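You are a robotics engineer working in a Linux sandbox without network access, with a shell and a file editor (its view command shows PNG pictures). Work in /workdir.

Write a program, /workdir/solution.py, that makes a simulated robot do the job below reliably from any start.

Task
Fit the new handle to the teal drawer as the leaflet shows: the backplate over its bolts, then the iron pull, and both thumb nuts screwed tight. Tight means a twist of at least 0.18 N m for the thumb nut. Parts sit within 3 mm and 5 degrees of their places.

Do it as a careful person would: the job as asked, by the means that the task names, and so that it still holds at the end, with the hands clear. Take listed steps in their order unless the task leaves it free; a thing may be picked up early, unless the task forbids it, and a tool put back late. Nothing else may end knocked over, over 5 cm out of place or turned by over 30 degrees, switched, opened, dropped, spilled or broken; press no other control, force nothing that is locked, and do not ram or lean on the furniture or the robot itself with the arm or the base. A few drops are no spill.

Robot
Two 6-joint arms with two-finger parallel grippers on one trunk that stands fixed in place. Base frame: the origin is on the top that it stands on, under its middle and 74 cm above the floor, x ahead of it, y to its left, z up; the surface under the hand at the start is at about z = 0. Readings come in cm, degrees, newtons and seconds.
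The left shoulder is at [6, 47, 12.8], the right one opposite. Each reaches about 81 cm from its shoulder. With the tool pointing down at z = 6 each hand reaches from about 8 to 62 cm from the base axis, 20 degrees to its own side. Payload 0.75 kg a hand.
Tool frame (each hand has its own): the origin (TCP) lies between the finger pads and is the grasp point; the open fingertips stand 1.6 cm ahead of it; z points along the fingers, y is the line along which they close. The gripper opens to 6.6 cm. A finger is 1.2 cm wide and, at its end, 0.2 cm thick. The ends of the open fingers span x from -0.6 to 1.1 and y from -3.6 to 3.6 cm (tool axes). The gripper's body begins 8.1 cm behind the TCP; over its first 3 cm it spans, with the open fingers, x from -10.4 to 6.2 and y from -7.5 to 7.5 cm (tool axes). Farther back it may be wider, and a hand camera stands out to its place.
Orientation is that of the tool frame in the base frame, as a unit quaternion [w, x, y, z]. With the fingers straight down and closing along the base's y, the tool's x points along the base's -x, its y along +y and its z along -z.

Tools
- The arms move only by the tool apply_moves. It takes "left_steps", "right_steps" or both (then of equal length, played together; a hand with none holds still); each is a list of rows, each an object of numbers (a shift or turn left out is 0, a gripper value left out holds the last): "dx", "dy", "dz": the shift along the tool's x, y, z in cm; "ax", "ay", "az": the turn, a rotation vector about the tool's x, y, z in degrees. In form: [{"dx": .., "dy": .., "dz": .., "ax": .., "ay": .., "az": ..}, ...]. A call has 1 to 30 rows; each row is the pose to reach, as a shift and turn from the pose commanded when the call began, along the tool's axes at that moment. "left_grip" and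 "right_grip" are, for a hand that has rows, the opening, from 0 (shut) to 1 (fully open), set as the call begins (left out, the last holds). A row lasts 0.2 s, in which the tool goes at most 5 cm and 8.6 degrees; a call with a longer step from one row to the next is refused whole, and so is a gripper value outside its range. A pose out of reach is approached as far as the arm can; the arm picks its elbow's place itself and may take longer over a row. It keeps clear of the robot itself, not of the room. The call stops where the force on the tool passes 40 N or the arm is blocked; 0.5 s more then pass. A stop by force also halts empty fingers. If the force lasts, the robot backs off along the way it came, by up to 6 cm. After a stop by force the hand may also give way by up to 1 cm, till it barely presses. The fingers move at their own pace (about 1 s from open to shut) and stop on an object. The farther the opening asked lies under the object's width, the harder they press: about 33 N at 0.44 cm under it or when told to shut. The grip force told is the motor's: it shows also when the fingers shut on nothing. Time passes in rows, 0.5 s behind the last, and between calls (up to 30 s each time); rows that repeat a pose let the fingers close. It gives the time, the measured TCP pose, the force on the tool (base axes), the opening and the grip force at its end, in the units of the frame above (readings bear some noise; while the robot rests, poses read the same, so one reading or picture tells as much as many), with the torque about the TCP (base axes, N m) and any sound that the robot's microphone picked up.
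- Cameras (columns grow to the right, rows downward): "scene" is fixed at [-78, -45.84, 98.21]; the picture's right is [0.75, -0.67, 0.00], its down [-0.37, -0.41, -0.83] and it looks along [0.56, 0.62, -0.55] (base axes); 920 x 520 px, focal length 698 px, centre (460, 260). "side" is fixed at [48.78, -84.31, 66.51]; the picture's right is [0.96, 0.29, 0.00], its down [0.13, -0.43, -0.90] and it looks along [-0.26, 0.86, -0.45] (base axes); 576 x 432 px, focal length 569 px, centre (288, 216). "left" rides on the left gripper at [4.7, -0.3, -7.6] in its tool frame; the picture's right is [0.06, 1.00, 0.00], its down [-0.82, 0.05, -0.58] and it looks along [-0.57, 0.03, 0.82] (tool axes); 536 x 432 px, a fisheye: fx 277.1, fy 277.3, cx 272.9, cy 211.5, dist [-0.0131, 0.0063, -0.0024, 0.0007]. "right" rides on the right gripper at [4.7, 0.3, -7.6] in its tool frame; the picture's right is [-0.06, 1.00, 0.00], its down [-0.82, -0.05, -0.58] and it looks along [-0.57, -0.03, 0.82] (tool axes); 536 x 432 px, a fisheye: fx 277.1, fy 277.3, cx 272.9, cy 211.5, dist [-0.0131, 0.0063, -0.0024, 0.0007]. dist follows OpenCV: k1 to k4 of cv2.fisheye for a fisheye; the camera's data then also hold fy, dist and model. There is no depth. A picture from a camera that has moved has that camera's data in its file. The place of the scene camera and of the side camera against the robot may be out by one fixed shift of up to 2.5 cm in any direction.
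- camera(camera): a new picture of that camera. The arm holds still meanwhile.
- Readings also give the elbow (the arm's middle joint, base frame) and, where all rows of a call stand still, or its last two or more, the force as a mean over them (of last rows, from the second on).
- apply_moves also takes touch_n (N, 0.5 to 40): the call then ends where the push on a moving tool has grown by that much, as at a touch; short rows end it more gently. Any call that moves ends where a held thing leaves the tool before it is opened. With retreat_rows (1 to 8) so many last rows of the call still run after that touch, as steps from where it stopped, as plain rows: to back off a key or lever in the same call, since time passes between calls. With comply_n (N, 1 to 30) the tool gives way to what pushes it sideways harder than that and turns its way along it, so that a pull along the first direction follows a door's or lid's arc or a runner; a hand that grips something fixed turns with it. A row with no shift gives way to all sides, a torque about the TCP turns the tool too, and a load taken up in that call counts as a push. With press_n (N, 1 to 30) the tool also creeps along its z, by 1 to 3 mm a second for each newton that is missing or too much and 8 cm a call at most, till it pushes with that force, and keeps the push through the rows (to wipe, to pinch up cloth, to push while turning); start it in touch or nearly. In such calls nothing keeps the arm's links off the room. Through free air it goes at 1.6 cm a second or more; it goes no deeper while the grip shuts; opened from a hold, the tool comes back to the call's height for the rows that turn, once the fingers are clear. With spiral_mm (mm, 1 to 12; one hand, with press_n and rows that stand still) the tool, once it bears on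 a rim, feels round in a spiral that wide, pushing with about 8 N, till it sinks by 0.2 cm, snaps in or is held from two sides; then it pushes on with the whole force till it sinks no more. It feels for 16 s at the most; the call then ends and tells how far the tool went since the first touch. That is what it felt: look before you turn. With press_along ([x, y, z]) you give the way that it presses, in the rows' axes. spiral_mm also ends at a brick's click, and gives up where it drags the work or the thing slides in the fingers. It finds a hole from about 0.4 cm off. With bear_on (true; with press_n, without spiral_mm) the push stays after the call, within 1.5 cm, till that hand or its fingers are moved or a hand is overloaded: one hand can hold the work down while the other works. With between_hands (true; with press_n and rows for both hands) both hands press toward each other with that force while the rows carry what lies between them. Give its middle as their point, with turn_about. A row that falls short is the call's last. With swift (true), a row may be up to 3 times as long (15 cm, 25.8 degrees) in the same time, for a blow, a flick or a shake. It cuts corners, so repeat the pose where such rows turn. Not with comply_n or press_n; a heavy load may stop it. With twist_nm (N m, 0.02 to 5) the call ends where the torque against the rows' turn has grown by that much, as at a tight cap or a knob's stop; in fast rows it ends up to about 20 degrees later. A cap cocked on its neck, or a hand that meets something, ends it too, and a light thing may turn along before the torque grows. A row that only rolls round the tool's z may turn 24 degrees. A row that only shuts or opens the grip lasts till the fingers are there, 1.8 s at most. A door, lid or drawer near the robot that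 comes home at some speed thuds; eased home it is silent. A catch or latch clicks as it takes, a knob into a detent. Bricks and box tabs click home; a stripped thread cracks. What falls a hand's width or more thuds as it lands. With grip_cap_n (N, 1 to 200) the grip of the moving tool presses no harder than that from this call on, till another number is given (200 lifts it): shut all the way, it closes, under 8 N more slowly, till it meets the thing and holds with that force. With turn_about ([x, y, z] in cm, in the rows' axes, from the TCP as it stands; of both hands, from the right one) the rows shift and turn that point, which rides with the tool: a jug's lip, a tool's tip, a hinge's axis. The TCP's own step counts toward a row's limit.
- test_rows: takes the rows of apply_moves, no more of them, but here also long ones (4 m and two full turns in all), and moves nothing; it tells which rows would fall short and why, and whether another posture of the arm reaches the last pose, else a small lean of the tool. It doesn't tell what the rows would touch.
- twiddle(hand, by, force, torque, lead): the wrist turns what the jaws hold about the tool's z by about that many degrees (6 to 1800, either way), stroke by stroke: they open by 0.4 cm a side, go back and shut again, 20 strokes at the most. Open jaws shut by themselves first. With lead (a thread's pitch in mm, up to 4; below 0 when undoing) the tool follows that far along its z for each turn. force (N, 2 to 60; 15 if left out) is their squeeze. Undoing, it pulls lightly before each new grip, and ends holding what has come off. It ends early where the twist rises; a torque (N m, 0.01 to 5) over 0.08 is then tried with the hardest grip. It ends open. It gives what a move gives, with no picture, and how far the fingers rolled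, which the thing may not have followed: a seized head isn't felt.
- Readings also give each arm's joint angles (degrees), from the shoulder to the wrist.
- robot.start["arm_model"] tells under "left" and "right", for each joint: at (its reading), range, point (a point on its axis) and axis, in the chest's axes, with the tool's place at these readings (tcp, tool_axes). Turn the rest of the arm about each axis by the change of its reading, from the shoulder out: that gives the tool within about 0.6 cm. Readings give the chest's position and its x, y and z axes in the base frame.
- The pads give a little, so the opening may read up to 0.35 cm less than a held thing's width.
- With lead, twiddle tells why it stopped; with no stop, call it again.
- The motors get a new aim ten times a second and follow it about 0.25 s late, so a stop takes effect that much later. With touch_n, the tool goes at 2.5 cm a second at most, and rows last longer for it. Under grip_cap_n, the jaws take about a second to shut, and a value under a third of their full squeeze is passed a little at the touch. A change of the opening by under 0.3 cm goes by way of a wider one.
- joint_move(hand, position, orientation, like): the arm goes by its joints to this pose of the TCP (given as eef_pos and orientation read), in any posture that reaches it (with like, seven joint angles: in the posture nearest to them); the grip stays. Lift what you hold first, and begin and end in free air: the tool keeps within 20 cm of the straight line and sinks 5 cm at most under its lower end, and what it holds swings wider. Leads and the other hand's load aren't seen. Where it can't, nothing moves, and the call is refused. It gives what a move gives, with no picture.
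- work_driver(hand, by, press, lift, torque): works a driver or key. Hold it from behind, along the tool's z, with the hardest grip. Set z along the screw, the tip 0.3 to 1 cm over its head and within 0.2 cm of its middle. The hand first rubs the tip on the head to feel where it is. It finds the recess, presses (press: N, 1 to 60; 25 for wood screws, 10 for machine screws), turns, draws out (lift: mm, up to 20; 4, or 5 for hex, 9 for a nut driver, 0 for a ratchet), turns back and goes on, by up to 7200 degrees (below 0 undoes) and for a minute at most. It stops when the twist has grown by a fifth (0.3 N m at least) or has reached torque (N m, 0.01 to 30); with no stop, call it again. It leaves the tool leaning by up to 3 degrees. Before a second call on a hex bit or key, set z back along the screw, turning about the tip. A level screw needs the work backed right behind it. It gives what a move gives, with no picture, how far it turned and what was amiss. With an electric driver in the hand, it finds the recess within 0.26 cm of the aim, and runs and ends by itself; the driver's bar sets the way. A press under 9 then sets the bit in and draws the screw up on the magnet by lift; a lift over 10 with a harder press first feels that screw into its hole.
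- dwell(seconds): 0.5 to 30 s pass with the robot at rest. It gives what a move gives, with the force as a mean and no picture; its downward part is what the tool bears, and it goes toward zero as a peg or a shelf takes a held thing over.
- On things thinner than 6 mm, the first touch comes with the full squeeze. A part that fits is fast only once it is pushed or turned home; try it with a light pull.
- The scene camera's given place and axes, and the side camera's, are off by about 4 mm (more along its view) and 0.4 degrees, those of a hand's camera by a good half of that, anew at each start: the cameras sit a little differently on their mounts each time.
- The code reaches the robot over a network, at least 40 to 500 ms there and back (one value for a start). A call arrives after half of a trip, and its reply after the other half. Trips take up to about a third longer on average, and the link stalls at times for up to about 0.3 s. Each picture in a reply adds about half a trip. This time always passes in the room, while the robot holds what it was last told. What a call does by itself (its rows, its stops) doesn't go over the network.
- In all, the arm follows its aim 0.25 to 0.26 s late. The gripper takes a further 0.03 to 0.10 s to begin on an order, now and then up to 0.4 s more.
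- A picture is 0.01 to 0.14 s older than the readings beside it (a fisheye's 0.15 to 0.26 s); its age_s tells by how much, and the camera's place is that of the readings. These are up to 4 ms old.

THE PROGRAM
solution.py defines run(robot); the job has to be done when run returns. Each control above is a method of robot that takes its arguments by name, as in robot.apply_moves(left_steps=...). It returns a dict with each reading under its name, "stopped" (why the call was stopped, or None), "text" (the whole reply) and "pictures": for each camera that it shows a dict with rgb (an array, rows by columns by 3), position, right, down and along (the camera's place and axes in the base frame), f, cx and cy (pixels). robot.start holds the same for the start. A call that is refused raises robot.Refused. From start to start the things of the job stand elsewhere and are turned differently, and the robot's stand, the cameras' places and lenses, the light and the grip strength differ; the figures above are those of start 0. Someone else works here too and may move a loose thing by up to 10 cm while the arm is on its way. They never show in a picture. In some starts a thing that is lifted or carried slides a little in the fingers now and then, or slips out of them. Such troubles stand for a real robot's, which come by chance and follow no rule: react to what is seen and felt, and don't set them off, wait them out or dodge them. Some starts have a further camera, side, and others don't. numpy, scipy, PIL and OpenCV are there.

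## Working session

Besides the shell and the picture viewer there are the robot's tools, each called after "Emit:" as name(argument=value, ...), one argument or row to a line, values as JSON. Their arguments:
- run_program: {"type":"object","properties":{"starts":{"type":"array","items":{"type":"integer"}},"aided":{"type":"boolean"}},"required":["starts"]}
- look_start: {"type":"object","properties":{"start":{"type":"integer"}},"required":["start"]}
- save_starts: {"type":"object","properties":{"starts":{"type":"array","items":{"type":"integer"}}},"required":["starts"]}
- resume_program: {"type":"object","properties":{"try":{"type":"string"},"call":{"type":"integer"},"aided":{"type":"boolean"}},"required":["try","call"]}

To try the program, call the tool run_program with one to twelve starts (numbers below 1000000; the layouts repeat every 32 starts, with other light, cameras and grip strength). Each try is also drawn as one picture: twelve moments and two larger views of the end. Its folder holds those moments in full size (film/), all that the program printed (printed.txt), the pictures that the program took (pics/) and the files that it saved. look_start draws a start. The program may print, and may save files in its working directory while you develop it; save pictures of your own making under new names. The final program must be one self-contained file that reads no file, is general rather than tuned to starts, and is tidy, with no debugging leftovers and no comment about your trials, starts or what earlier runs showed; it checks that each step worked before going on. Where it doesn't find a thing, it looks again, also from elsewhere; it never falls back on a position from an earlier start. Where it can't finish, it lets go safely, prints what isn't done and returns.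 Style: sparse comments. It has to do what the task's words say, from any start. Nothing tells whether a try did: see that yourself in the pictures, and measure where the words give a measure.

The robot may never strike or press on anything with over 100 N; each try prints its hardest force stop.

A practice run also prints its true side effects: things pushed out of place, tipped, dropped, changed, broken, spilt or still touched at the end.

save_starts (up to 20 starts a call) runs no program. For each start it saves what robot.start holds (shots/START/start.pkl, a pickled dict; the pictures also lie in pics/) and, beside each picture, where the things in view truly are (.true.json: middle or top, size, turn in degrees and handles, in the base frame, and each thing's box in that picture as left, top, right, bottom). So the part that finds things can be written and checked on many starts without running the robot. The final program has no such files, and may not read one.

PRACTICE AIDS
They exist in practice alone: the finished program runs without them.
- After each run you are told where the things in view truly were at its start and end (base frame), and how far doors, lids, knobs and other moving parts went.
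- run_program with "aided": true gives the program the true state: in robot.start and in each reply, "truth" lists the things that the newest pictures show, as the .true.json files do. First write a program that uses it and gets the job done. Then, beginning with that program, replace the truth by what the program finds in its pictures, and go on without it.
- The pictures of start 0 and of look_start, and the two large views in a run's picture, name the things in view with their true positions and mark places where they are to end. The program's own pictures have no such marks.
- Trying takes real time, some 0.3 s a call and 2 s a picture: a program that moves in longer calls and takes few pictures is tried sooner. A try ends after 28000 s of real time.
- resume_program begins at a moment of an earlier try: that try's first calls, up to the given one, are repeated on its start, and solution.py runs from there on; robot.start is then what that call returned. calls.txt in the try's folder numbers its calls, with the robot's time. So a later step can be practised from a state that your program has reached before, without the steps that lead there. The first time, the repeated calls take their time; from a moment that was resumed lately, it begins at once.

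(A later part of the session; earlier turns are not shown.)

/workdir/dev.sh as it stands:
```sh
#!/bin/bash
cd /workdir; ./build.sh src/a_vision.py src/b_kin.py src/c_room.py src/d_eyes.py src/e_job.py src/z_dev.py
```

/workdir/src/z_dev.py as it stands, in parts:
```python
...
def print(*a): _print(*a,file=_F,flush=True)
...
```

View /workdir/v/a.png

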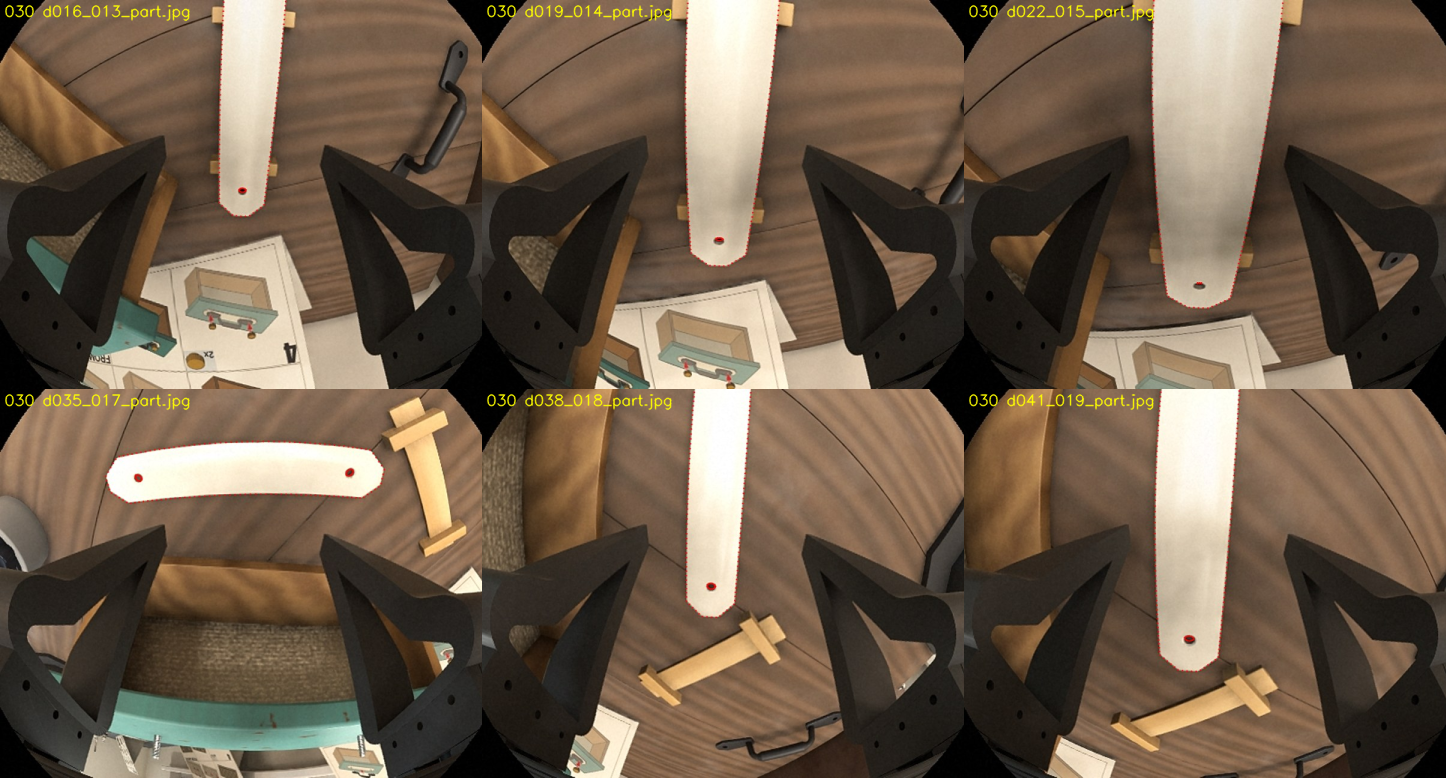

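Emit:
run_program(
  starts=[111,112,113,114,115,117,118,119],
)

```text
start 111: the program ran to its end; ended at 694 s after 373 calls; force stops 0; side effects: none; picture: runs/035_start111/film.png
truly, at the start (base frame, cm): painted drawer middle [24.6, 5.4, 8.5], turned -174.0 degrees; enamel backplate middle [34.0, 34.0, 1.6], turned 7.0 degrees; iron pull middle [40.9, 52.9, 2.0], turned 32.0 degrees; thumb nut middle [24.9, -7.3, 0.8], turned -9.0 degrees; thumb nut middle [38.1, 22.5, 0.8], turned -81.0 degrees; padded ottoman lid middle [34.5, -55.0, 2.5], turned -90.0 degrees; wooden rest middle [34.0, 34.0, 0.7], turned -83.0 degrees; covered button middle [31.7, -27.3, 2.1], turned 90.0 degrees; covered button middle [26.1, -27.3, 2.1], turned 90.0 degrees; covered button middle [37.3, -27.3, 2.1], turned 90.0 degrees; button block middle [34.5, -24.5, 1.1], turned -90.0 degrees; covered button middle [31.7, -21.7, 2.1], turned 90.0 degrees; covered button middle [26.1, -21.7, 2.1], turned 90.0 degrees; covered button middle [37.3, -21.7, 2.1], turned 90.0 degrees; leaflet middle [61.9, -55.0, 13.3], turned -90.0 degrees; covered button middle [42.9, -21.7, 2.1], turned 90.0 degrees
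truly, at the end (base frame, cm): painted drawer middle [24.6, 5.5, 8.5], turned -174.0 degrees; enamel backplate middle [24.5, 5.5, 15.2], turned 6.0 degrees; iron pull middle [24.6, 5.6, 17.4], turned 6.0 degrees; thumb nut middle [16.6, 4.6, 16.7], turned -127.0 degrees; thumb nut middle [32.5, 6.4, 16.7], turned -82.0 degrees; padded ottoman lid middle [34.5, -55.0, 2.5], turned -90.0 degrees; covered button middle [26.1, -27.3, 2.1], turned 90.0 degrees; wooden rest middle [34.0, 34.0, 0.7], turned -83.0 degrees; covered button middle [31.7, -27.3, 2.1], turned 90.0 degrees; covered button middle [37.3, -27.3, 2.1], turned 90.0 degrees; covered button middle [26.1, -21.7, 2.1], turned 90.0 degrees; covered button middle [31.7, -21.7, 2.1], turned 90.0 degrees; button block middle [34.5, -24.5, 1.1], turned -90.0 degrees; covered button middle [37.3, -21.7, 2.1], turned 90.0 degrees; covered button middle [42.9, -21.7, 2.1], turned 90.0 degrees; leaflet middle [61.9, -55.0, 13.3], turned -90.0 degrees
Trying again: the backplate is not in the fingers
Trying again: the backplate is not in the fingers
The backplate is fitted.
The pull is fitted.
The thumb nut is tight, at 0.29 N m.
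Trying again: the thumb nut is not where it was
The thumb nut is tight, at 0.30 N m.

start 112: the program ran to its end; ended at 632 s after 346 calls; force stops 0; side effects: none; picture: runs/035_start112/film.png
truly, at the start (base frame, cm): painted drawer middle [22.6, -0.3, 8.5], turned -87.0 degrees; enamel backplate middle [35.4, 22.7, 1.6], turned 3.0 degrees; iron pull middle [39.8, 41.5, 2.0], turned 117.0 degrees; thumb nut middle [36.5, -26.4, 0.8], turned 85.0 degrees; thumb nut middle [30.5, -20.5, 0.8], turned 26.0 degrees; wooden rest middle [35.4, 22.7, 0.7], turned -87.0 degrees; covered button middle [26.1, -36.7, 2.1], turned 90.0 degrees; covered button middle [31.7, -36.7, 2.1], turned 90.0 degrees; covered button middle [37.3, -36.7, 2.1], turned 90.0 degrees; leaflet middle [60.1, 1.9, 13.3], turned -94.0 degrees; covered button middle [42.9, -36.7, 2.1], turned 90.0 degrees; button block middle [34.5, -39.5, 1.1], turned -90.0 degrees; covered button middle [26.1, -42.3, 2.1], turned 90.0 degrees; covered button middle [31.7, -42.3, 2.1], turned 90.0 degrees; covered button middle [37.3, -42.3, 2.1], turned 90.0 degrees
truly, at the end (base frame, cm): painted drawer middle [22.6, -0.4, 8.5], turned -87.0 degrees; enamel backplate middle [22.5, -0.3, 15.2], turned -87.0 degrees; iron pull middle [22.6, -0.4, 17.4], turned 93.0 degrees; thumb nut middle [22.2, 7.6, 16.7], turned -67.0 degrees; thumb nut middle [23.0, -8.3, 16.7], turned 170.0 degrees; covered button middle [26.1, -42.3, 2.1], turned 90.0 degrees; covered button middle [31.7, -42.3, 2.1], turned 90.0 degrees; covered button middle [26.1, -36.7, 2.1], turned 90.0 degrees; covered button middle [31.7, -36.7, 2.1], turned 90.0 degrees; covered button middle [37.3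, -42.3, 2.1], turned 90.0 degrees; covered button middle [37.3, -36.7, 2.1], turned 90.0 degrees; button block middle [34.5, -39.5, 1.1], turned -90.0 degrees; covered button middle [42.9, -36.7, 2.1], turned 90.0 degrees; wooden rest middle [35.4, 22.7, 0.7], turned -87.0 degrees; padded ottoman lid middle [34.5, -70.0, 2.5], turned -90.0 degrees
The backplate is fitted.
The pull is fitted.
The thumb nut is tight, at 0.31 N m.
The thumb nut is tight, at 0.31 N m.

start 113: the program ran to its end; ended at 652 s after 327 calls; force stops 0; side effects: none; picture: runs/035_start113/film.png
truly, at the start (base frame, cm): painted drawer middle [40.6, -0.2, 8.5], turned -85.0 degrees; enamel backplate middle [34.5, 34.0, 1.6], turned 1.0 degrees; iron pull middle [23.0, 51.8, 2.0], turned 171.0 degrees; thumb nut middle [22.2, 17.3, 0.8], turned 88.0 degrees; thumb nut middle [20.8, -11.2, 0.8], turned -167.0 degrees; padded ottoman lid middle [34.5, -55.0, 2.5], turned -90.0 degrees; wooden rest middle [34.5, 34.0, 0.7], turned -89.0 degrees; covered button middle [31.7, -27.3, 2.1], turned 90.0 degrees; covered button middle [26.1, -27.3, 2.1], turned 90.0 degrees; covered button middle [37.3, -27.3, 2.1], turned 90.0 degrees; button block middle [34.5, -24.5, 1.1], turned -90.0 degrees; covered button middle [31.7, -21.7, 2.1], turned 90.0 degrees; covered button middle [26.1, -21.7, 2.1], turned 90.0 degrees; leaflet middle [61.9, -55.0, 13.3], turned -90.0 degrees; covered button middle [37.3, -21.7, 2.1], turned 90.0 degrees; covered button middle [42.9, -21.7, 2.1], turned 90.0 degrees
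truly, at the end (base frame, cm): painted drawer middle [40.5, 0.0, 8.5], turned -85.0 degrees; enamel backplate middle [40.6, -0.1, 15.2], turned -85.0 degrees; iron pull middle [40.6, 0.0, 17.4], turned 95.0 degrees; thumb nut middle [39.9, 7.9, 16.7], turned 2.0 degrees; thumb nut middle [41.2, -8.0, 16.7], turned 141.0 degrees; padded ottoman lid middle [34.5, -55.0, 2.5], turned -90.0 degrees; covered button middle [26.1, -27.3, 2.1], turned 90.0 degrees; wooden rest middle [34.5, 34.0, 0.7], turned -89.0 degrees; covered button middle [31.7, -27.3, 2.1], turned 90.0 degrees; covered button middle [37.3, -27.3, 2.1], turned 90.0 degrees; covered button middle [26.1, -21.7, 2.1], turned 90.0 degrees; covered button middle [31.7, -21.7, 2.1], turned 90.0 degrees; button block middle [34.5, -24.5, 1.1], turned -90.0 degrees; covered button middle [37.3, -21.7, 2.1], turned 90.0 degrees; covered button middle [42.9, -21.7, 2.1], turned 90.0 degrees; leaflet middle [61.9, -55.0, 13.3], turned -90.0 degrees
The backplate is fitted.
Trying again: the pull has moved
The pull is fitted.
The thumb nut is tight, at 0.31 N m.
The thumb nut is tight, at 0.31 N m.

start 114: the program ran to its end; ended at 635 s after 327 calls; force stops 0; side effects: none; picture: runs/035_start114/film.png
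truly, at the start (base frame, cm): painted drawer middle [24.1, 2.4, 8.5], turned 172.0 degrees; enamel backplate middle [23.8, 20.9, 1.6], turned 15.0 degrees; iron pull middle [24.8, 46.5, 2.0], turned 75.0 degrees; thumb nut middle [32.1, -15.8, 0.8], turned -49.0 degrees; thumb nut middle [21.0, -22.4, 0.8], turned -15.0 degrees; wooden rest middle [23.8, 20.9, 0.7], turned -75.0 degrees; covered button middle [32.3, -37.3, 2.1], turned 90.0 degrees; covered button middle [26.7, -37.3, 2.1], turned 90.0 degrees; covered button middle [21.1, -37.3, 2.1], turned 90.0 degrees; covered button middle [32.3, -31.7, 2.1], turned 90.0 degrees; covered button middle [26.7, -31.7, 2.1], turned 90.0 degrees; button block middle [29.5, -34.5, 1.1], turned -90.0 degrees; covered button middle [37.9, -31.7, 2.1], turned 90.0 degrees; covered button middle [21.1, -31.7, 2.1], turned 90.0 degrees; leaflet middle [55.9, 8.9, 13.3], turned -86.0 degrees; padded ottoman lid middle [29.5, -65.0, 2.5], turned -90.0 degrees
truly, at the end (base frame, cm): painted drawer middle [24.0, 1.8, 8.5], turned 175.0 degrees; enamel backplate middle [24.0, 1.7, 15.2], turned -5.0 degrees; iron pull middle [24.1, 1.7, 17.4], turned -5.0 degrees; thumb nut middle [16.0, 2.4, 16.7], turned -65.0 degrees; thumb nut middle [32.0, 1.1, 16.7], turned 93.0 degrees; covered button middle [26.7, -37.3, 2.1], turned 90.0 degrees; covered button middle [32.3, -37.3, 2.1], turned 90.0 degrees; covered button middle [21.1, -37.3, 2.1], turned 90.0 degrees; covered button middle [26.7, -31.7, 2.1], turned 90.0 degrees; covered button middle [32.3, -31.7, 2.1], turned 90.0 degrees; covered button middle [21.1, -31.7, 2.1], turned 90.0 degrees; button block middle [29.5, -34.5, 1.1], turned -90.0 degrees; covered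 button middle [37.9, -31.7, 2.1], turned 90.0 degrees; padded ottoman lid middle [29.5, -65.0, 2.5], turned -90.0 degrees; wooden rest middle [23.8, 20.9, 0.7], turned -75.0 degrees; leaflet middle [56.9, -65.0, 13.3], turned -90.0 degrees
The backplate is fitted.
The pull is fitted.
Trying again: the thumb nut has rolled off the pads
The thumb nut is tight, at 0.34 N m.
The thumb nut is tight, at 0.35 N m.

start 115: the program ran to its end; ended at 712 s after 373 calls; force stops 0; side effects: none; picture: runs/035_start115/film.png
truly, at the start (base frame, cm): painted drawer middle [30.9, 11.5, 8.5], turned -165.0 degrees; enamel backplate middle [36.9, 28.0, 1.6], turned -3.0 degrees; iron pull middle [22.1, 46.1, 2.0], turned 100.0 degrees; thumb nut middle [17.6, -21.4, 0.8], turned -23.0 degrees; thumb nut middle [29.7, -15.7, 0.8], turned -49.0 degrees; wooden rest middle [36.9, 28.0, 0.7], turned -93.0 degrees; covered button middle [31.7, -37.3, 2.1], turned 90.0 degrees; covered button middle [26.1, -37.3, 2.1], turned 90.0 degrees; covered button middle [37.3, -37.3, 2.1], turned 90.0 degrees; covered button middle [31.7, -31.7, 2.1], turned 90.0 degrees; covered button middle [26.1, -31.7, 2.1], turned 90.0 degrees; button block middle [34.5, -34.5, 1.1], turned -90.0 degrees; covered button middle [37.3, -31.7, 2.1], turned 90.0 degrees; padded ottoman lid middle [34.5, -65.0, 2.5], turned -90.0 degrees; covered button middle [42.9, -31.7, 2.1], turned 90.0 degrees; leaflet middle [61.9, -65.0, 13.3], turned -90.0 degrees
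truly, at the end (base frame, cm): painted drawer middle [30.3, 12.2, 8.5], turned -166.0 degrees; enamel backplate middle [30.4, 12.2, 15.2], turned 14.0 degrees; iron pull middle [30.3, 12.2, 17.4], turned -166.0 degrees; thumb nut middle [38.1, 14.2, 16.7], turned 83.0 degrees; thumb nut middle [22.5, 10.3, 16.7], turned 79.0 degrees; covered button middle [26.1, -37.3, 2.1], turned 90.0 degrees; covered button middle [31.7, -37.3, 2.1], turned 90.0 degrees; covered button middle [37.3, -37.3, 2.1], turned 90.0 degrees; covered button middle [26.1, -31.7, 2.1], turned 90.0 degrees; covered button middle [31.7, -31.7, 2.1], turned 90.0 degrees; button block middle [34.5, -34.5, 1.1], turned -90.0 degrees; covered button middle [37.3, -31.7, 2.1], turned 90.0 degrees; covered button middle [42.9, -31.7, 2.1], turned 90.0 degrees; padded ottoman lid middle [34.5, -65.0, 2.5], turned -90.0 degrees; wooden rest middle [36.9, 28.0, 0.7], turned -93.0 degrees
The backplate is fitted.
The pull is fitted.
The thumb nut is tight, at 0.34 N m.
Trying again: the thumb nut has rolled off the pads
The thumb nut is tight, at 0.30 N m.

start 117: the program ran to its end; ended at 759 s after 397 calls; force stops 0; side effects: none; picture: runs/035_start117/film.png
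truly, at the start (base frame, cm): painted drawer middle [28.7, 7.1, 8.5], turned -151.0 degrees; enamel backplate middle [33.2, 26.7, 1.6], turned -18.0 degrees; iron pull middle [38.8, 43.0, 2.0], turned -32.0 degrees; thumb nut middle [30.7, -17.1, 0.8], turned -105.0 degrees; thumb nut middle [20.5, -23.7, 0.8], turned 108.0 degrees; wooden rest middle [33.2, 26.7, 0.7], turned -108.0 degrees; covered button middle [31.7, -42.3, 2.1], turned 90.0 degrees; covered button middle [26.1, -42.3, 2.1], turned 90.0 degrees; covered button middle [37.3, -42.3, 2.1], turned 90.0 degrees; covered button middle [31.7, -36.7, 2.1], turned 90.0 degrees; covered button middle [26.1, -36.7, 2.1], turned 90.0 degrees; covered button middle [37.3, -36.7, 2.1], turned 90.0 degrees; button block middle [34.5, -39.5, 1.1], turned -90.0 degrees; covered button middle [42.9, -36.7, 2.1], turned 90.0 degrees; padded ottoman lid middle [34.5, -70.0, 2.5], turned -90.0 degrees; leaflet middle [60.2, 6.6, 13.3], turned -84.0 degrees
truly, at the end (base frame, cm): painted drawer middle [28.7, 7.2, 8.5], turned -150.0 degrees; enamel backplate middle [28.8, 7.3, 15.2], turned 30.0 degrees; iron pull middle [28.8, 7.2, 17.4], turned -150.0 degrees; thumb nut middle [35.7, 11.2, 16.7], turned 86.0 degrees; thumb nut middle [21.8, 3.3, 16.7], turned -150.0 degrees; covered button middle [26.1, -42.3, 2.1], turned 90.0 degrees; covered button middle [31.7, -42.3, 2.1], turned 90.0 degrees; covered button middle [26.1, -36.7, 2.1], turned 90.0 degrees; covered button middle [31.7, -36.7, 2.1], turned 90.0 degrees; covered button middle [37.3, -42.3, 2.1], turned 90.0 degrees; covered button middle [37.3, -36.7, 2.1], turned 90.0 degrees; button block middle [34.5, -39.5, 1.1], turned -90.0 degrees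; covered button middle [42.9, -36.7, 2.1], turned 90.0 degrees; wooden rest middle [33.2, 26.7, 0.7], turned -108.0 degrees; padded ottoman lid middle [34.5, -70.0, 2.5], turned -90.0 degrees
The backplate is fitted.
The pull is fitted.
Trying again: the thumb nut has moved
The thumb nut is tight, at 0.36 N m.
The thumb nut is tight, at 0.32 N m.

start 118: the program ran to its end; ended at 585 s after 321 calls; force stops 0; side effects: none; picture: runs/035_start118/film.png
truly, at the start (base frame, cm): painted drawer middle [33.1, 16.6, 8.5], turned -76.0 degrees; enamel backplate middle [42.9, 43.1, 1.6], turned -2.0 degrees; iron pull middle [15.6, 31.6, 2.0], turned -70.0 degrees; thumb nut middle [10.0, 4.3, 0.8], turned -49.0 degrees; thumb nut middle [16.6, 10.1, 0.8], turned -172.0 degrees; padded ottoman lid middle [34.5, -50.0, 2.5], turned -90.0 degrees; wooden rest middle [42.9, 43.1, 0.7], turned -92.0 degrees; covered button middle [31.7, -22.3, 2.1], turned 90.0 degrees; covered button middle [26.1, -22.3, 2.1], turned 90.0 degrees; covered button middle [37.3, -22.3, 2.1], turned 90.0 degrees; leaflet middle [61.9, -50.0, 13.3], turned -90.0 degrees; button block middle [34.5, -19.5, 1.1], turned -90.0 degrees; covered button middle [31.7, -16.7, 2.1], turned 90.0 degrees; covered button middle [26.1, -16.7, 2.1], turned 90.0 degrees; leaflet middle [60.8, 13.7, 13.3], turned -91.0 degrees; covered button middle [37.3, -16.7, 2.1], turned 90.0 degrees
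truly, at the end (base frame, cm): painted drawer middle [32.8, 16.6, 8.5], turned -77.0 degrees; enamel backplate middle [32.9, 16.6, 15.2], turned -77.0 degrees; iron pull middle [32.8, 16.6, 17.4], turned -77.0 degrees; thumb nut middle [31.0, 24.4, 16.7], turned 163.0 degrees; thumb nut middle [34.6, 8.8, 16.7], turned 74.0 degrees; padded ottoman lid middle [34.5, -50.0, 2.5], turned -90.0 degrees; wooden rest middle [42.9, 43.1, 0.7], turned -92.0 degrees; covered button middle [31.7, -22.3, 2.1], turned 90.0 degrees; covered button middle [26.1, -22.3, 2.1], turned 90.0 degrees; covered button middle [37.3, -22.3, 2.1], turned 90.0 degrees; leaflet middle [61.9, -50.0, 13.3], turned -90.0 degrees; button block middle [34.5, -19.5, 1.1], turned -90.0 degrees; covered button middle [31.7, -16.7, 2.1], turned 90.0 degrees; covered button middle [26.1, -16.7, 2.1], turned 90.0 degrees; covered button middle [37.3, -16.7, 2.1], turned 90.0 degrees; covered button middle [42.9, -16.7, 2.1], turned 90.0 degrees
The backplate is fitted.
The pull is fitted.
The thumb nut is tight, at 0.34 N m.
The thumb nut is tight, at 0.39 N m.

start 119: the program ran to its end; ended at 642 s after 348 calls; force stops 0; side effects: none; picture: runs/035_start119/film.png
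truly, at the start (base frame, cm): painted drawer middle [25.0, 8.2, 8.5], turned -90.0 degrees; enamel backplate middle [30.6, 32.2, 1.6], turned -12.0 degrees; iron pull middle [23.7, 47.8, 2.0], turned 133.0 degrees; thumb nut middle [33.8, -0.8, 0.8], turned 171.0 degrees; thumb nut middle [15.3, 15.4, 0.8], turned -109.0 degrees; padded ottoman lid middle [29.5, -60.0, 2.5], turned -90.0 degrees; covered button middle [32.3, -32.3, 2.1], turned 90.0 degrees; covered button middle [26.7, -32.3, 2.1], turned 90.0 degrees; covered button middle [21.1, -32.3, 2.1], turned 90.0 degrees; button block middle [29.5, -29.5, 1.1], turned -90.0 degrees; covered button middle [32.3, -26.7, 2.1], turned 90.0 degrees; covered button middle [26.7, -26.7, 2.1], turned 90.0 degrees; covered button middle [37.9, -26.7, 2.1], turned 90.0 degrees; wooden rest middle [30.6, 32.2, 0.7], turned -102.0 degrees; covered button middle [21.1, -26.7, 2.1], turned 90.0 degrees; leaflet middle [56.9, -60.0, 13.3], turned -90.0 degrees
truly, at the end (base frame, cm): painted drawer middle [25.1, 8.4, 8.5], turned -91.0 degrees; enamel backplate middle [25.2, 8.5, 15.2], turned -91.0 degrees; iron pull middle [25.2, 8.4, 17.4], turned 89.0 degrees; thumb nut middle [25.0, 0.4, 16.7], turned 114.0 degrees; thumb nut middle [25.2, 16.4, 16.7], turned -47.0 degrees; covered button middle [26.7, -32.3, 2.1], turned 90.0 degrees; covered button middle [32.3, -32.3, 2.1], turned 90.0 degrees; covered button middle [21.1, -32.3, 2.1], turned 90.0 degrees; padded ottoman lid middle [29.5, -60.0, 2.5], turned -90.0 degrees; wooden rest middle [30.6, 32.2, 0.7], turned -102.0 degrees; covered button middle [26.7, -26.7, 2.1], turned 90.0 degrees; button block middle [29.5, -29.5, 1.1], turned -90.0 degrees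; covered button middle [32.3, -26.7, 2.1], turned 90.0 degrees; covered button middle [21.1, -26.7, 2.1], turned 90.0 degrees; covered button middle [37.9, -26.7, 2.1], turned 90.0 degrees; leaflet middle [56.9, -60.0, 13.3], turned -90.0 degrees
The backplate is fitted.
The pull is fitted.
The thumb nut is tight, at 0.32 N m.
Trying again: the thumb nut has moved
The thumb nut is tight, at 0.30 N m.
```

Emit:
run_program(
  starts=[120,121,122,123,124,125,126,127],
)

```text
start 120: the program ran to its end; ended at 712 s after 368 calls; force stops 0; side effects: none; picture: runs/036_start120/film.png
truly, at the start (base frame, cm): painted drawer middle [35.7, 0.5, 8.5], turned -120.0 degrees; enamel backplate middle [31.0, 26.1, 1.6], turned 3.0 degrees; iron pull middle [22.4, 35.0, 2.0], turned -15.0 degrees; thumb nut middle [30.0, -20.1, 0.8], turned -68.0 degrees; thumb nut middle [14.1, -13.9, 0.8], turned 72.0 degrees; wooden rest middle [31.0, 26.1, 0.7], turned -87.0 degrees; leaflet middle [61.2, -5.6, 13.3], turned -89.0 degrees; covered button middle [26.1, -36.7, 2.1], turned 90.0 degrees; covered button middle [31.7, -36.7, 2.1], turned 90.0 degrees; covered button middle [37.3, -36.7, 2.1], turned 90.0 degrees; covered button middle [42.9, -36.7, 2.1], turned 90.0 degrees
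truly, at the end (base frame, cm): painted drawer middle [35.8, 1.1, 8.5], turned -120.0 degrees; enamel backplate middle [35.8, 1.0, 15.2], turned -120.0 degrees; iron pull middle [35.9, 1.1, 17.4], turned 60.0 degrees; thumb nut middle [39.8, 8.0, 16.7], turned -152.0 degrees; thumb nut middle [31.8, -5.8, 16.7], turned 44.0 degrees; covered button middle [26.1, -42.3, 2.1], turned 90.0 degrees; covered button middle [31.7, -42.3, 2.1], turned 90.0 degrees; covered button middle [26.1, -36.7, 2.1], turned 90.0 degrees; covered button middle [31.7, -36.7, 2.1], turned 90.0 degrees; covered button middle [37.3, -42.3, 2.1], turned 90.0 degrees; covered button middle [37.3, -36.7, 2.1], turned 90.0 degrees; button block middle [34.5, -39.5, 1.1], turned -90.0 degrees; covered button middle [42.9, -36.7, 2.1], turned 90.0 degrees; wooden rest middle [31.0, 26.1, 0.7], turned -87.0 degrees; padded ottoman lid middle [34.5, -70.0, 2.5], turned -90.0 degrees
The backplate is fitted.
The pull is fitted.
The thumb nut is tight, at 0.33 N m.
Trying again: the thumb nut has rolled off the pads
The thumb nut is tight, at 0.32 N m.

start 121: the program ran to its end; ended at 643 s after 316 calls; force stops 0; side effects: none; picture: runs/036_start121/film.png
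truly, at the start (base frame, cm): painted drawer middle [24.5, 3.3, 8.5], turned -88.0 degrees; enamel backplate middle [19.7, 30.1, 1.6], turned -4.0 degrees; iron pull middle [22.9, 38.6, 2.0], turned -179.0 degrees; thumb nut middle [37.7, -20.2, 0.8], turned -27.0 degrees; thumb nut middle [33.9, 20.3, 0.8], turned 94.0 degrees; covered button middle [32.3, -37.3, 2.1], turned 90.0 degrees; covered button middle [26.7, -37.3, 2.1], turned 90.0 degrees; covered button middle [21.1, -37.3, 2.1], turned 90.0 degrees; wooden rest middle [19.7, 30.1, 0.7], turned -94.0 degrees; covered button middle [32.3, -31.7, 2.1], turned 90.0 degrees; covered button middle [26.7, -31.7, 2.1], turned 90.0 degrees; button block middle [29.5, -34.5, 1.1], turned -90.0 degrees; covered button middle [37.9, -31.7, 2.1], turned 90.0 degrees; covered button middle [21.1, -31.7, 2.1], turned 90.0 degrees; padded ottoman lid middle [29.5, -65.0, 2.5], turned -90.0 degrees; leaflet middle [56.9, -65.0, 13.3], turned -90.0 degrees
truly, at the end (base frame, cm): painted drawer middle [24.5, 3.6, 8.5], turned -88.0 degrees; enamel backplate middle [24.5, 3.6, 15.2], turned -88.0 degrees; iron pull middle [24.4, 3.7, 17.4], turned 92.0 degrees; thumb nut middle [24.7, -4.4, 16.7], turned -43.0 degrees; thumb nut middle [24.2, 11.6, 16.7], turned 18.0 degrees; covered button middle [26.7, -37.3, 2.1], turned 90.0 degrees; covered button middle [21.1, -37.3, 2.1], turned 90.0 degrees; covered button middle [32.3, -37.3, 2.1], turned 90.0 degrees; covered button middle [26.7, -31.7, 2.1], turned 90.0 degrees; covered button middle [21.1, -31.7, 2.1], turned 90.0 degrees; covered button middle [32.3, -31.7, 2.1], turned 90.0 degrees; button block middle [29.5, -34.5, 1.1], turned -90.0 degrees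; covered button middle [37.9, -31.7, 2.1], turned 90.0 degrees; wooden rest middle [19.7, 30.1, 0.7], turned -94.0 degrees; padded ottoman lid middle [29.5, -65.0, 2.5], turned -90.0 degrees; leaflet middle [56.9, -65.0, 13.3], turned -90.0 degrees
The backplate is fitted.
The pull is fitted.
The thumb nut is tight, at 0.32 N m.
The thumb nut is tight, at 0.33 N m.

start 122: the program ran to its end; ended at 767 s after 383 calls; force stops 0; side effects: none; picture: runs/036_start122/film.png
truly, at the start (base frame, cm): painted drawer middle [23.5, 9.3, 8.5], turned 1.0 degrees; enamel backplate middle [19.7, 23.2, 1.6], turned 21.0 degrees; iron pull middle [39.2, 38.9, 2.0], turned -49.0 degrees; thumb nut middle [21.1, -9.7, 0.8], turned 102.0 degrees; thumb nut middle [35.8, -1.4, 0.8], turned -22.0 degrees; covered button middle [31.7, -42.3, 2.1], turned 90.0 degrees; covered button middle [26.1, -42.3, 2.1], turned 90.0 degrees; covered button middle [37.3, -42.3, 2.1], turned 90.0 degrees; wooden rest middle [19.7, 23.2, 0.7], turned -69.0 degrees; covered button middle [31.7, -36.7, 2.1], turned 90.0 degrees; covered button middle [26.1, -36.7, 2.1], turned 90.0 degrees; covered button middle [37.3, -36.7, 2.1], turned 90.0 degrees; button block middle [34.5, -39.5, 1.1], turned -90.0 degrees; covered button middle [42.9, -36.7, 2.1], turned 90.0 degrees; padded ottoman lid middle [34.5, -70.0, 2.5], turned -90.0 degrees; leaflet middle [60.1, 10.0, 13.3], turned -89.0 degrees
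truly, at the end (base frame, cm): painted drawer middle [22.7, 9.4, 8.5], turned 1.0 degrees; enamel backplate middle [22.8, 9.4, 15.2], turned 1.0 degrees; iron pull middle [22.8, 9.3, 17.4], turned 1.0 degrees; thumb nut middle [30.7, 9.5, 16.7], turned -104.0 degrees; thumb nut middle [14.7, 9.2, 16.7], turned -17.0 degrees; covered button middle [26.1, -42.3, 2.1], turned 90.0 degrees; covered button middle [31.7, -42.3, 2.1], turned 90.0 degrees; covered button middle [26.1, -36.7, 2.1], turned 90.0 degrees; covered button middle [31.7, -36.7, 2.1], turned 90.0 degrees; covered button middle [37.3, -42.3, 2.1], turned 90.0 degrees; covered button middle [37.3, -36.7, 2.1], turned 90.0 degrees; button block middle [34.5, -39.5, 1.1], turned -90.0 degrees; covered button middle [42.9, -36.7, 2.1], turned 90.0 degrees; wooden rest middle [19.7, 23.2, 0.7], turned -69.0 degrees; padded ottoman lid middle [34.5, -70.0, 2.5], turned -90.0 degrees
The backplate is fitted.
The pull is fitted.
Trying again: the thumb nut has turned in the fingers
Trying again: the thumb nut has rolled off the pads
The thumb nut is tight, at 0.28 N m.
Trying again: the thumb nut has moved
The thumb nut is tight, at 0.31 N m.

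start 123: the program ran to its end; ended at 733 s after 451 calls; force stops 0; side effects: none; picture: runs/036_start123/film.png
truly, at the start (base frame, cm): painted drawer middle [26.7, 11.7, 8.5], turned 4.0 degrees; enamel backplate middle [33.6, 48.9, 1.6], turned 23.0 degrees; iron pull middle [24.6, 23.4, 2.0], turned -175.0 degrees; thumb nut middle [42.6, 29.3, 0.8], turned -78.0 degrees; thumb nut middle [39.5, -4.8, 0.8], turned 51.0 degrees; padded ottoman lid middle [34.5, -50.0, 2.5], turned -90.0 degrees; wooden rest middle [33.6, 48.9, 0.7], turned -67.0 degrees; covered button middle [31.7, -22.3, 2.1], turned 90.0 degrees; covered button middle [26.1, -22.3, 2.1], turned 90.0 degrees; covered button middle [37.3, -22.3, 2.1], turned 90.0 degrees; leaflet middle [61.9, -50.0, 13.3], turned -90.0 degrees; button block middle [34.5, -19.5, 1.1], turned -90.0 degrees; covered button middle [31.7, -16.7, 2.1], turned 90.0 degrees; covered button middle [26.1, -16.7, 2.1], turned 90.0 degrees; covered button middle [37.3, -16.7, 2.1], turned 90.0 degrees; covered button middle [42.9, -16.7, 2.1], turned 90.0 degrees
truly, at the end (base frame, cm): painted drawer middle [27.0, 11.9, 8.5], turned 4.0 degrees; enamel backplate middle [26.9, 11.9, 15.2], turned 4.0 degrees; iron pull middle [27.0, 11.9, 17.4], turned -175.0 degrees; thumb nut middle [34.9, 12.6, 16.7], turned -113.0 degrees; thumb nut middle [19.0, 11.3, 16.7], turned 73.0 degrees; padded ottoman lid middle [34.5, -50.0, 2.5], turned -90.0 degrees; wooden rest middle [33.6, 48.9, 0.7], turned -67.0 degrees; covered button middle [31.7, -22.3, 2.1], turned 90.0 degrees; covered button middle [26.1, -22.3, 2.1], turned 90.0 degrees; covered button middle [37.3, -22.3, 2.1],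 turned 90.0 degrees; leaflet middle [61.9, -50.0, 13.3], turned -90.0 degrees; button block middle [34.5, -19.5, 1.1], turned -90.0 degrees; covered button middle [31.7, -16.7, 2.1], turned 90.0 degrees; covered button middle [26.1, -16.7, 2.1], turned 90.0 degrees; covered button middle [37.3, -16.7, 2.1], turned 90.0 degrees; covered button middle [42.9, -16.7, 2.1], turned 90.0 degrees
The backplate is fitted.
The pull is fitted.
Trying again: the thumb nut is not where it was
Trying again: the thumb nut has rolled off the pads
The thumb nut is tight, at 0.26 N m.
The thumb nut is tight, at 0.22 N m.

start 124: the program ran to its end; ended at 685 s after 371 calls; force stops 0; side effects: none; picture: runs/036_start124/film.png
truly, at the start (base frame, cm): painted drawer middle [28.7, 7.8, 8.5], turned 30.0 degrees; enamel backplate middle [25.1, 32.4, 1.6], turned 5.0 degrees; iron pull middle [26.4, 49.0, 2.0], turned -34.0 degrees; thumb nut middle [34.4, -9.8, 0.8], turned -144.0 degrees; thumb nut middle [33.8, -16.5, 0.8], turned -146.0 degrees; wooden rest middle [25.1, 32.4, 0.7], turned -85.0 degrees; covered button middle [31.7, -37.3, 2.1], turned 90.0 degrees; covered button middle [26.1, -37.3, 2.1], turned 90.0 degrees; covered button middle [37.3, -37.3, 2.1], turned 90.0 degrees; covered button middle [31.7, -31.7, 2.1], turned 90.0 degrees; covered button middle [26.1, -31.7, 2.1], turned 90.0 degrees; button block middle [34.5, -34.5, 1.1], turned -90.0 degrees; covered button middle [37.3, -31.7, 2.1], turned 90.0 degrees; padded ottoman lid middle [34.5, -65.0, 2.5], turned -90.0 degrees; covered button middle [42.9, -31.7, 2.1], turned 90.0 degrees; leaflet middle [59.3, 8.7, 13.3], turned -90.0 degrees
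truly, at the end (base frame, cm): painted drawer middle [28.7, 8.0, 8.5], turned 30.0 degrees; enamel backplate middle [28.8, 8.0, 15.2], turned 30.0 degrees; iron pull middle [28.8, 8.0, 17.4], turned 30.0 degrees; thumb nut middle [21.8, 3.9, 16.7], turned 146.0 degrees; thumb nut middle [35.6, 12.0, 16.7], turned -46.0 degrees; covered button middle [26.1, -37.3, 2.1], turned 90.0 degrees; covered button middle [31.7, -37.3, 2.1], turned 90.0 degrees; covered button middle [26.1, -31.7, 2.1], turned 90.0 degrees; covered button middle [37.3, -37.3, 2.1], turned 90.0 degrees; covered button middle [31.7, -31.7, 2.1], turned 90.0 degrees; button block middle [34.5, -34.5, 1.1], turned -90.0 degrees; wooden rest middle [25.1, 32.4, 0.7], turned -85.0 degrees; covered button middle [37.3, -31.7, 2.1], turned 90.0 degrees; covered button middle [42.9, -31.7, 2.1], turned 90.0 degrees; padded ottoman lid middle [34.5, -65.0, 2.5], turned -90.0 degrees
The backplate is fitted.
The pull is fitted.
Trying again: the thumb nut has moved
The thumb nut is tight, at 0.26 N m.
The thumb nut is tight, at 0.29 N m.

start 125: the program ran to its end; ended at 581 s after 316 calls; force stops 0; side effects: none; picture: runs/036_start125/film.png
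truly, at the start (base frame, cm): painted drawer middle [20.6, 15.4, 8.5], turned -2.0 degrees; enamel backplate middle [20.5, 31.5, 1.6], turned -16.0 degrees; iron pull middle [25.1, 47.4, 2.0], turned -46.0 degrees; thumb nut middle [18.4, -2.0, 0.8], turned 96.0 degrees; thumb nut middle [27.4, -3.5, 0.8], turned -174.0 degrees; wooden rest middle [20.5, 31.5, 0.7], turned -106.0 degrees; covered button middle [32.3, -37.3, 2.1], turned 90.0 degrees; covered button middle [26.7, -37.3, 2.1], turned 90.0 degrees; covered button middle [21.1, -37.3, 2.1], turned 90.0 degrees; covered button middle [32.3, -31.7, 2.1], turned 90.0 degrees; covered button middle [26.7, -31.7, 2.1], turned 90.0 degrees; button block middle [29.5, -34.5, 1.1], turned -90.0 degrees; covered button middle [37.9, -31.7, 2.1], turned 90.0 degrees; covered button middle [21.1, -31.7, 2.1], turned 90.0 degrees; padded ottoman lid middle [29.5, -65.0, 2.5], turned -90.0 degrees; leaflet middle [56.9, -65.0, 13.3], turned -90.0 degrees
truly, at the end (base frame, cm): painted drawer middle [20.4, 15.5, 8.5], turned -2.0 degrees; enamel backplate middle [20.4, 15.5, 15.2], turned -2.0 degrees; iron pull middle [20.3, 15.4, 17.4], turned -2.0 degrees; thumb nut middle [28.4, 15.2, 16.7], turned 127.0 degrees; thumb nut middle [12.4, 15.8, 16.7], turned -164.0 degrees; covered button middle [32.3, -37.3, 2.1], turned 90.0 degrees; covered button middle [26.7, -37.3, 2.1], turned 90.0 degrees; covered button middle [21.1, -37.3, 2.1], turned 90.0 degrees; covered button middle [32.3, -31.7, 2.1], turned 90.0 degrees; covered button middle [26.7, -31.7, 2.1], turned 90.0 degrees; button block middle [29.5, -34.5, 1.1], turned -90.0 degrees; covered button middle [37.9, -31.7, 2.1], turned 90.0 degrees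; covered button middle [21.1, -31.7, 2.1], turned 90.0 degrees; padded ottoman lid middle [29.5, -65.0, 2.5], turned -90.0 degrees; wooden rest middle [20.5, 31.5, 0.7], turned -106.0 degrees; leaflet middle [56.9, -65.0, 13.3], turned -90.0 degrees
The backplate is fitted.
The pull is fitted.
The thumb nut is tight, at 0.33 N m.
The thumb nut is tight, at 0.29 N m.

start 126: the program ran to its end; ended at 593 s after 292 calls; force stops 0; side effects: none; picture: runs/036_start126/film.png
truly, at the start (base frame, cm): painted drawer middle [27.1, 19.4, 8.5], turned -23.0 degrees; enamel backplate middle [32.2, 38.5, 1.6], turned 16.0 degrees; iron pull middle [41.0, 52.5, 2.0], turned 38.0 degrees; thumb nut middle [36.1, -7.6, 0.8], turned 14.0 degrees; thumb nut middle [25.3, 2.3, 0.8], turned -112.0 degrees; wooden rest middle [32.2, 38.5, 0.7], turned -74.0 degrees; padded ottoman lid middle [34.5, -55.0, 2.5], turned -90.0 degrees; covered button middle [31.7, -27.3, 2.1], turned 90.0 degrees; covered button middle [26.1, -27.3, 2.1], turned 90.0 degrees; covered button middle [37.3, -27.3, 2.1], turned 90.0 degrees; button block middle [34.5, -24.5, 1.1], turned -90.0 degrees; covered button middle [31.7, -21.7, 2.1], turned 90.0 degrees; covered button middle [26.1, -21.7, 2.1], turned 90.0 degrees; leaflet middle [59.9, 19.9, 13.3], turned -82.0 degrees; covered button middle [37.3, -21.7, 2.1], turned 90.0 degrees; leaflet middle [61.9, -55.0, 13.3], turned -90.0 degrees
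truly, at the end (base frame, cm): painted drawer middle [26.8, 19.3, 8.5], turned -24.0 degrees; enamel backplate middle [26.8, 19.3, 15.2], turned -24.0 degrees; iron pull middle [26.8, 19.2, 17.4], turned -24.0 degrees; thumb nut middle [19.5, 22.5, 16.7], turned 164.0 degrees; thumb nut middle [34.1, 16.1, 16.7], turned -122.0 degrees; padded ottoman lid middle [34.5, -55.0, 2.5], turned -90.0 degrees; wooden rest middle [32.2, 38.5, 0.7], turned -74.0 degrees; covered button middle [31.7, -27.3, 2.1], turned 90.0 degrees; covered button middle [26.1, -27.3, 2.1], turned 90.0 degrees; covered button middle [37.3, -27.3, 2.1], turned 90.0 degrees; button block middle [34.5, -24.5, 1.1], turned -90.0 degrees; covered button middle [31.7, -21.7, 2.1], turned 90.0 degrees; covered button middle [26.1, -21.7, 2.1], turned 90.0 degrees; covered button middle [37.3, -21.7, 2.1], turned 90.0 degrees; leaflet middle [61.9, -55.0, 13.3], turned -90.0 degrees; covered button middle [42.9, -21.7, 2.1], turned 90.0 degrees
The backplate is fitted.
The pull is fitted.
The thumb nut is tight, at 0.36 N m.
The thumb nut is tight, at 0.32 N m.

start 127: the program ran to its end; ended at 628 s after 318 calls; force stops 0; side effects: none; picture: runs/036_start127/film.png
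truly, at the start (base frame, cm): painted drawer middle [28.6, -9.2, 8.5], turned 84.0 degrees; enamel backplate middle [27.4, 26.7, 1.6], turned -21.0 degrees; iron pull middle [26.3, 39.8, 2.0], turned -9.0 degrees; thumb nut middle [15.0, -9.3, 0.8], turned 36.0 degrees; thumb nut middle [45.0, -2.0, 0.8], turned -130.0 degrees; wooden rest middle [27.4, 26.7, 0.7], turned -111.0 degrees; leaflet middle [59.6, -0.8, 13.3], turned -92.0 degrees; covered button middle [31.7, -36.7, 2.1], turned 90.0 degrees; covered button middle [26.1, -36.7, 2.1], turned 90.0 degrees; covered button middle [37.3, -36.7, 2.1], turned 90.0 degrees; covered button middle [42.9, -36.7, 2.1], turned 90.0 degrees; button block middle [34.5, -39.5, 1.1], turned -90.0 degrees
truly, at the end (base frame, cm): painted drawer middle [28.7, -9.5, 8.5], turned 84.0 degrees; enamel backplate middle [28.8, -9.6, 15.2], turned -96.0 degrees; iron pull middle [28.8, -9.6, 17.4], turned 84.0 degrees; thumb nut middle [27.9, -17.5, 16.7], turned -105.0 degrees; thumb nut middle [29.6, -1.6, 16.7], turned 104.0 degrees; covered button middle [26.1, -42.3, 2.1], turned 90.0 degrees; covered button middle [31.7, -42.3, 2.1], turned 90.0 degrees; covered button middle [26.1, -36.7, 2.1], turned 90.0 degrees; covered button middle [31.7, -36.7, 2.1], turned 90.0 degrees; covered button middle [37.3, -42.3, 2.1], turned 90.0 degrees; covered button middle [37.3, -36.7, 2.1], turned 90.0 degrees; button block middle [34.5, -39.5, 1.1], turned -90.0 degrees; covered button middle [42.9, -36.7, 2.1], turned 90.0 degrees; wooden rest middle [27.4, 26.7, 0.7], turned -111.0 degrees; padded ottoman lid middle [34.5, -70.0, 2.5], turned -90.0 degrees
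The backplate is fitted.
The pull is fitted.
The thumb nut is tight, at 0.32 N m.
The thumb nut is tight, at 0.27 N m.
```

```bash
cd /workdir && cp solution.py final_v1.py && mkdir -p src_v1 && cp src/*.py src_v1/ && ./dev.sh && echo built
```

```text
built
```

Emit:
run_program(
  starts=[123],
  aided=true,
)

```text
start 123: the program ran to its end; ended at 781 s after 490 calls; force stops 0; side effects: none; picture: runs/037_start123/film.png
truly, at the start (base frame, cm): painted drawer middle [26.7, 11.7, 8.5], turned 4.0 degrees; enamel backplate middle [33.6, 48.9, 1.6], turned 23.0 degrees; iron pull middle [24.6, 23.4, 2.0], turned -175.0 degrees; thumb nut middle [42.6, 29.3, 0.8], turned -78.0 degrees; thumb nut middle [39.5, -4.8, 0.8], turned 51.0 degrees; padded ottoman lid middle [34.5, -50.0, 2.5], turned -90.0 degrees; wooden rest middle [33.6, 48.9, 0.7], turned -67.0 degrees; covered button middle [31.7, -22.3, 2.1], turned 90.0 degrees; covered button middle [26.1, -22.3, 2.1], turned 90.0 degrees; covered button middle [37.3, -22.3, 2.1], turned 90.0 degrees; leaflet middle [61.9, -50.0, 13.3], turned -90.0 degrees; button block middle [34.5, -19.5, 1.1], turned -90.0 degrees; covered button middle [31.7, -16.7, 2.1], turned 90.0 degrees; covered button middle [26.1, -16.7, 2.1], turned 90.0 degrees; covered button middle [37.3, -16.7, 2.1], turned 90.0 degrees; covered button middle [42.9, -16.7, 2.1], turned 90.0 degrees
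truly, at the end (base frame, cm): painted drawer middle [25.1, 12.6, 8.5], turned 2.0 degrees; enamel backplate middle [25.1, 12.6, 15.2], turned 2.0 degrees; iron pull middle [25.1, 12.6, 17.4], turned -178.0 degrees; thumb nut middle [33.1, 12.9, 16.7], turned -102.0 degrees; thumb nut middle [17.1, 12.3, 16.7], turned 111.0 degrees; padded ottoman lid middle [34.5, -50.0, 2.5], turned -90.0 degrees; wooden rest middle [33.6, 48.9, 0.7], turned -67.0 degrees; covered button middle [31.7, -22.3, 2.1], turned 90.0 degrees; covered button middle [26.1, -22.3, 2.1], turned 90.0 degrees; covered button middle [37.3, -22.3, 2.1], turned 90.0 degrees; leaflet middle [61.9, -50.0, 13.3], turned -90.0 degrees; button block middle [34.5, -19.5, 1.1], turned -90.0 degrees; covered button middle [31.7, -16.7, 2.1], turned 90.0 degrees; covered button middle [26.1, -16.7, 2.1], turned 90.0 degrees; covered button middle [37.3, -16.7, 2.1], turned 90.0 degrees; covered button middle [42.9, -16.7, 2.1], turned 90.0 degrees
```

```bash
cd /workdir && cp final_v1.py solution.py; grep -E "wrench|screw|tight" runs/037_start123/notes.txt | sed 's/  */ /g' | cut -c1-125; python3 - <<'EOF'
import pickle,numpy as np,glob
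for R in ['runs/037_start123']+sorted(glob.glob('runs/033_start*')):
    L=pickle.load(open(R+'/log.pkl','rb')); out=R[-8:]
    for h in ('left','right'):
        free={1:[],-1:[]}; g=0
        for n,kw,r in L:
            st=kw.get(h+'_steps'); g=max(g,r.get(h+'_grip_force',0))
            if st and abs(st[-1]['az'])>8 and all(abs(st[-1][k])<1 for k in('dx','dy','dz')) and r[h+'_gripper_width']>3.2 and len(st)>1:
                d=(st[-1]['az']-st[-2]['az']+180)%360-180
                if d: free[int(np.sign(d))].append(r[h+'_torque'][2])
        if len(free[-1])>3: out+=f" | {h} grip {g:.0f} back {np.mean(free[-1]):.3f}±{np.std(free[-1]):.3f} n{len(free[-1])} fwd {np.round(free[1],2)}"
    print(out)
EOF
```

```text
102 screw left 0 -130 130 9.94
123 screw left 0 -130 130 9.88
145 screw left 0 -130 130 9.25
177 wrench [0.12 0.09 0.04 0.11] 1.84 2.51 [ 8.16 -0.26 1.24] [([34.0, 13.0, 16.7], -85.0, 0)]
192 wrench [0.08 0.14 0.13 0.19] 2.18 2.51 [ 8.11 -0.17 1.23] [([34.0, 13.0, 16.7], -92.0, 0)]
204 wrench [0.2 0.2 0.12 0.09] 1.83 2.53 [ 8.05 -0.11 1.3 ] [([34.0, 13.0, 16.7], -94.0, 0)]
220 wrench [0.13 0.19 0.19 0.16] 2.08 2.51 [ 8.1 -0.23 1.3 ] [([34.0, 13.0, 16.7], -95.0, 0)]
229 wrench [0.14 0.16 0.08 0.07] 2.02 2.51 [ 8.08 -0.22 1.2 ] [([34.0, 13.0, 16.7], -96.0, 0)]
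238 wrench [0.09 0.16 0.24 0.1 ] 2.19 2.52 [ 7.99 -0.43 1.22] [([34.0, 13.0, 16.7], -97.0, 0)]
251 wrench [0.05 0.08 0.17 0.15] 2.07 2.51 [ 8.11 -0.17 1.28] [([34.0, 13.0, 16.7], -97.0, 0)]
260 wrench [0.15 0.12 0.09 0.03] 1.59 2.51 [ 8.1 -0.26 1.15] [([34.0, 13.0, 16.7], -98.0, 0)]
269 wrench [0.06 0.14 0.22 0.18] 2.62 2.52 [ 8.03 -0.24 1.33] [([34.0, 13.0, 16.7], -99.0, 0)]
280 wrench [0.03 0.14 0.19 0.17] 2.44 2.51 [ 8.12 -0.17 1.17] [([34.0, 13.0, 16.7], -99.0, 0)]
290 wrench [0.18 0.1 0.12 0.03] 1.62 2.51 [ 8.08 -0.28 1.21] [([34.0, 13.0, 16.7], -100.0, 0)]
299 wrench [0.06 0.12 0.15 0.25] 2.59 2.51 [ 8.01 -0.18 1.31] [([33.9, 13.0, 16.7], -100.0, 0)]
The thumb nut is tight, at 0.25 N m.
331 screw left 0 -130 130 -11.24
361 screw left 0 -130 130 -11.35
383 screw left 0 -130 130 -10.67
410 wrench [0.08 0.03 0.08 0.14] 1.9 2.51 [-7.91 -0.34 1.26] [([17.1, 12.3, 16.7], 120.0, 0)]
420 wrench [0.13 0.19 0.26 0.12] 1.67 2.51 [-7.99 -0.24 1.35] [([17.1, 12.3, 16.7], 115.0, 0)]
431 wrench [0.15 0.13 0.1 0.1 ] 1.41 2.51 [-8.06 -0.25 1.35] [([17.1, 12.3, 16.7], 114.0, 0)]
443 wrench [0.17 0.16 0.06 0.07] 1.4 2.51 [-7.99 -0.11 1.37] [([17.1, 12.3, 16.7], 113.0, 0)]
454 wrench [-0.02 0.09 0.22 0.12] 1.49 2.51 [-7.98 -0.14 1.36] [([17.1, 12.3, 16.7], 113.0, 0)]
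469 wrench [0.22 0.14 0.07 0.07] 1.23 2.51 [-8.1 -0.41 1.27] [([17.1, 12.3, 16.7], 112.0, 0)]
483 wrench [0.26 0.16 0.1 0.09] 1.65 2.52 [-7.97 -0.23 1.28] [([17.1, 12.3, 16.7], 111.0, 0)]
The thumb nut is tight, at 0.26 N m.
start123 | left grip 22 back -0.008±0.021 n44 fwd [-0.01  0.  ]
start101 | left grip 34 back 0.001±0.020 n15 fwd [0.] | right grip 34 back 0.001±0.021 n14 fwd [0.03]
start102 | left grip 34 back -0.006±0.024 n25 fwd [0.03 0.01]
start103 | left grip 29 back -0.006±0.022 n16 fwd [0.01] | right grip 28 back -0.005±0.024 n14 fwd [0.05 0.02]
start116 | left grip 34 back -0.015±0.020 n13 fwd [-0.01  0.02] | right grip 34 back -0.006±0.018 n14 fwd [0.05]
_start96 | left grip 30 back -0.002±0.017 n28 fwd [0.02 0.  ]
_start97 | left grip 33 back -0.011±0.020 n27 fwd [ 0.01 -0.02  0.01]
_start98 | left grip 34 back 0.002±0.032 n13 fwd [0.   0.02] | right grip 34 back -0.005±0.019 n16 fwd [0.05]
_start99 | left grip 32 back 0.002±0.015 n28 fwd [-0.01 -0.02]
```

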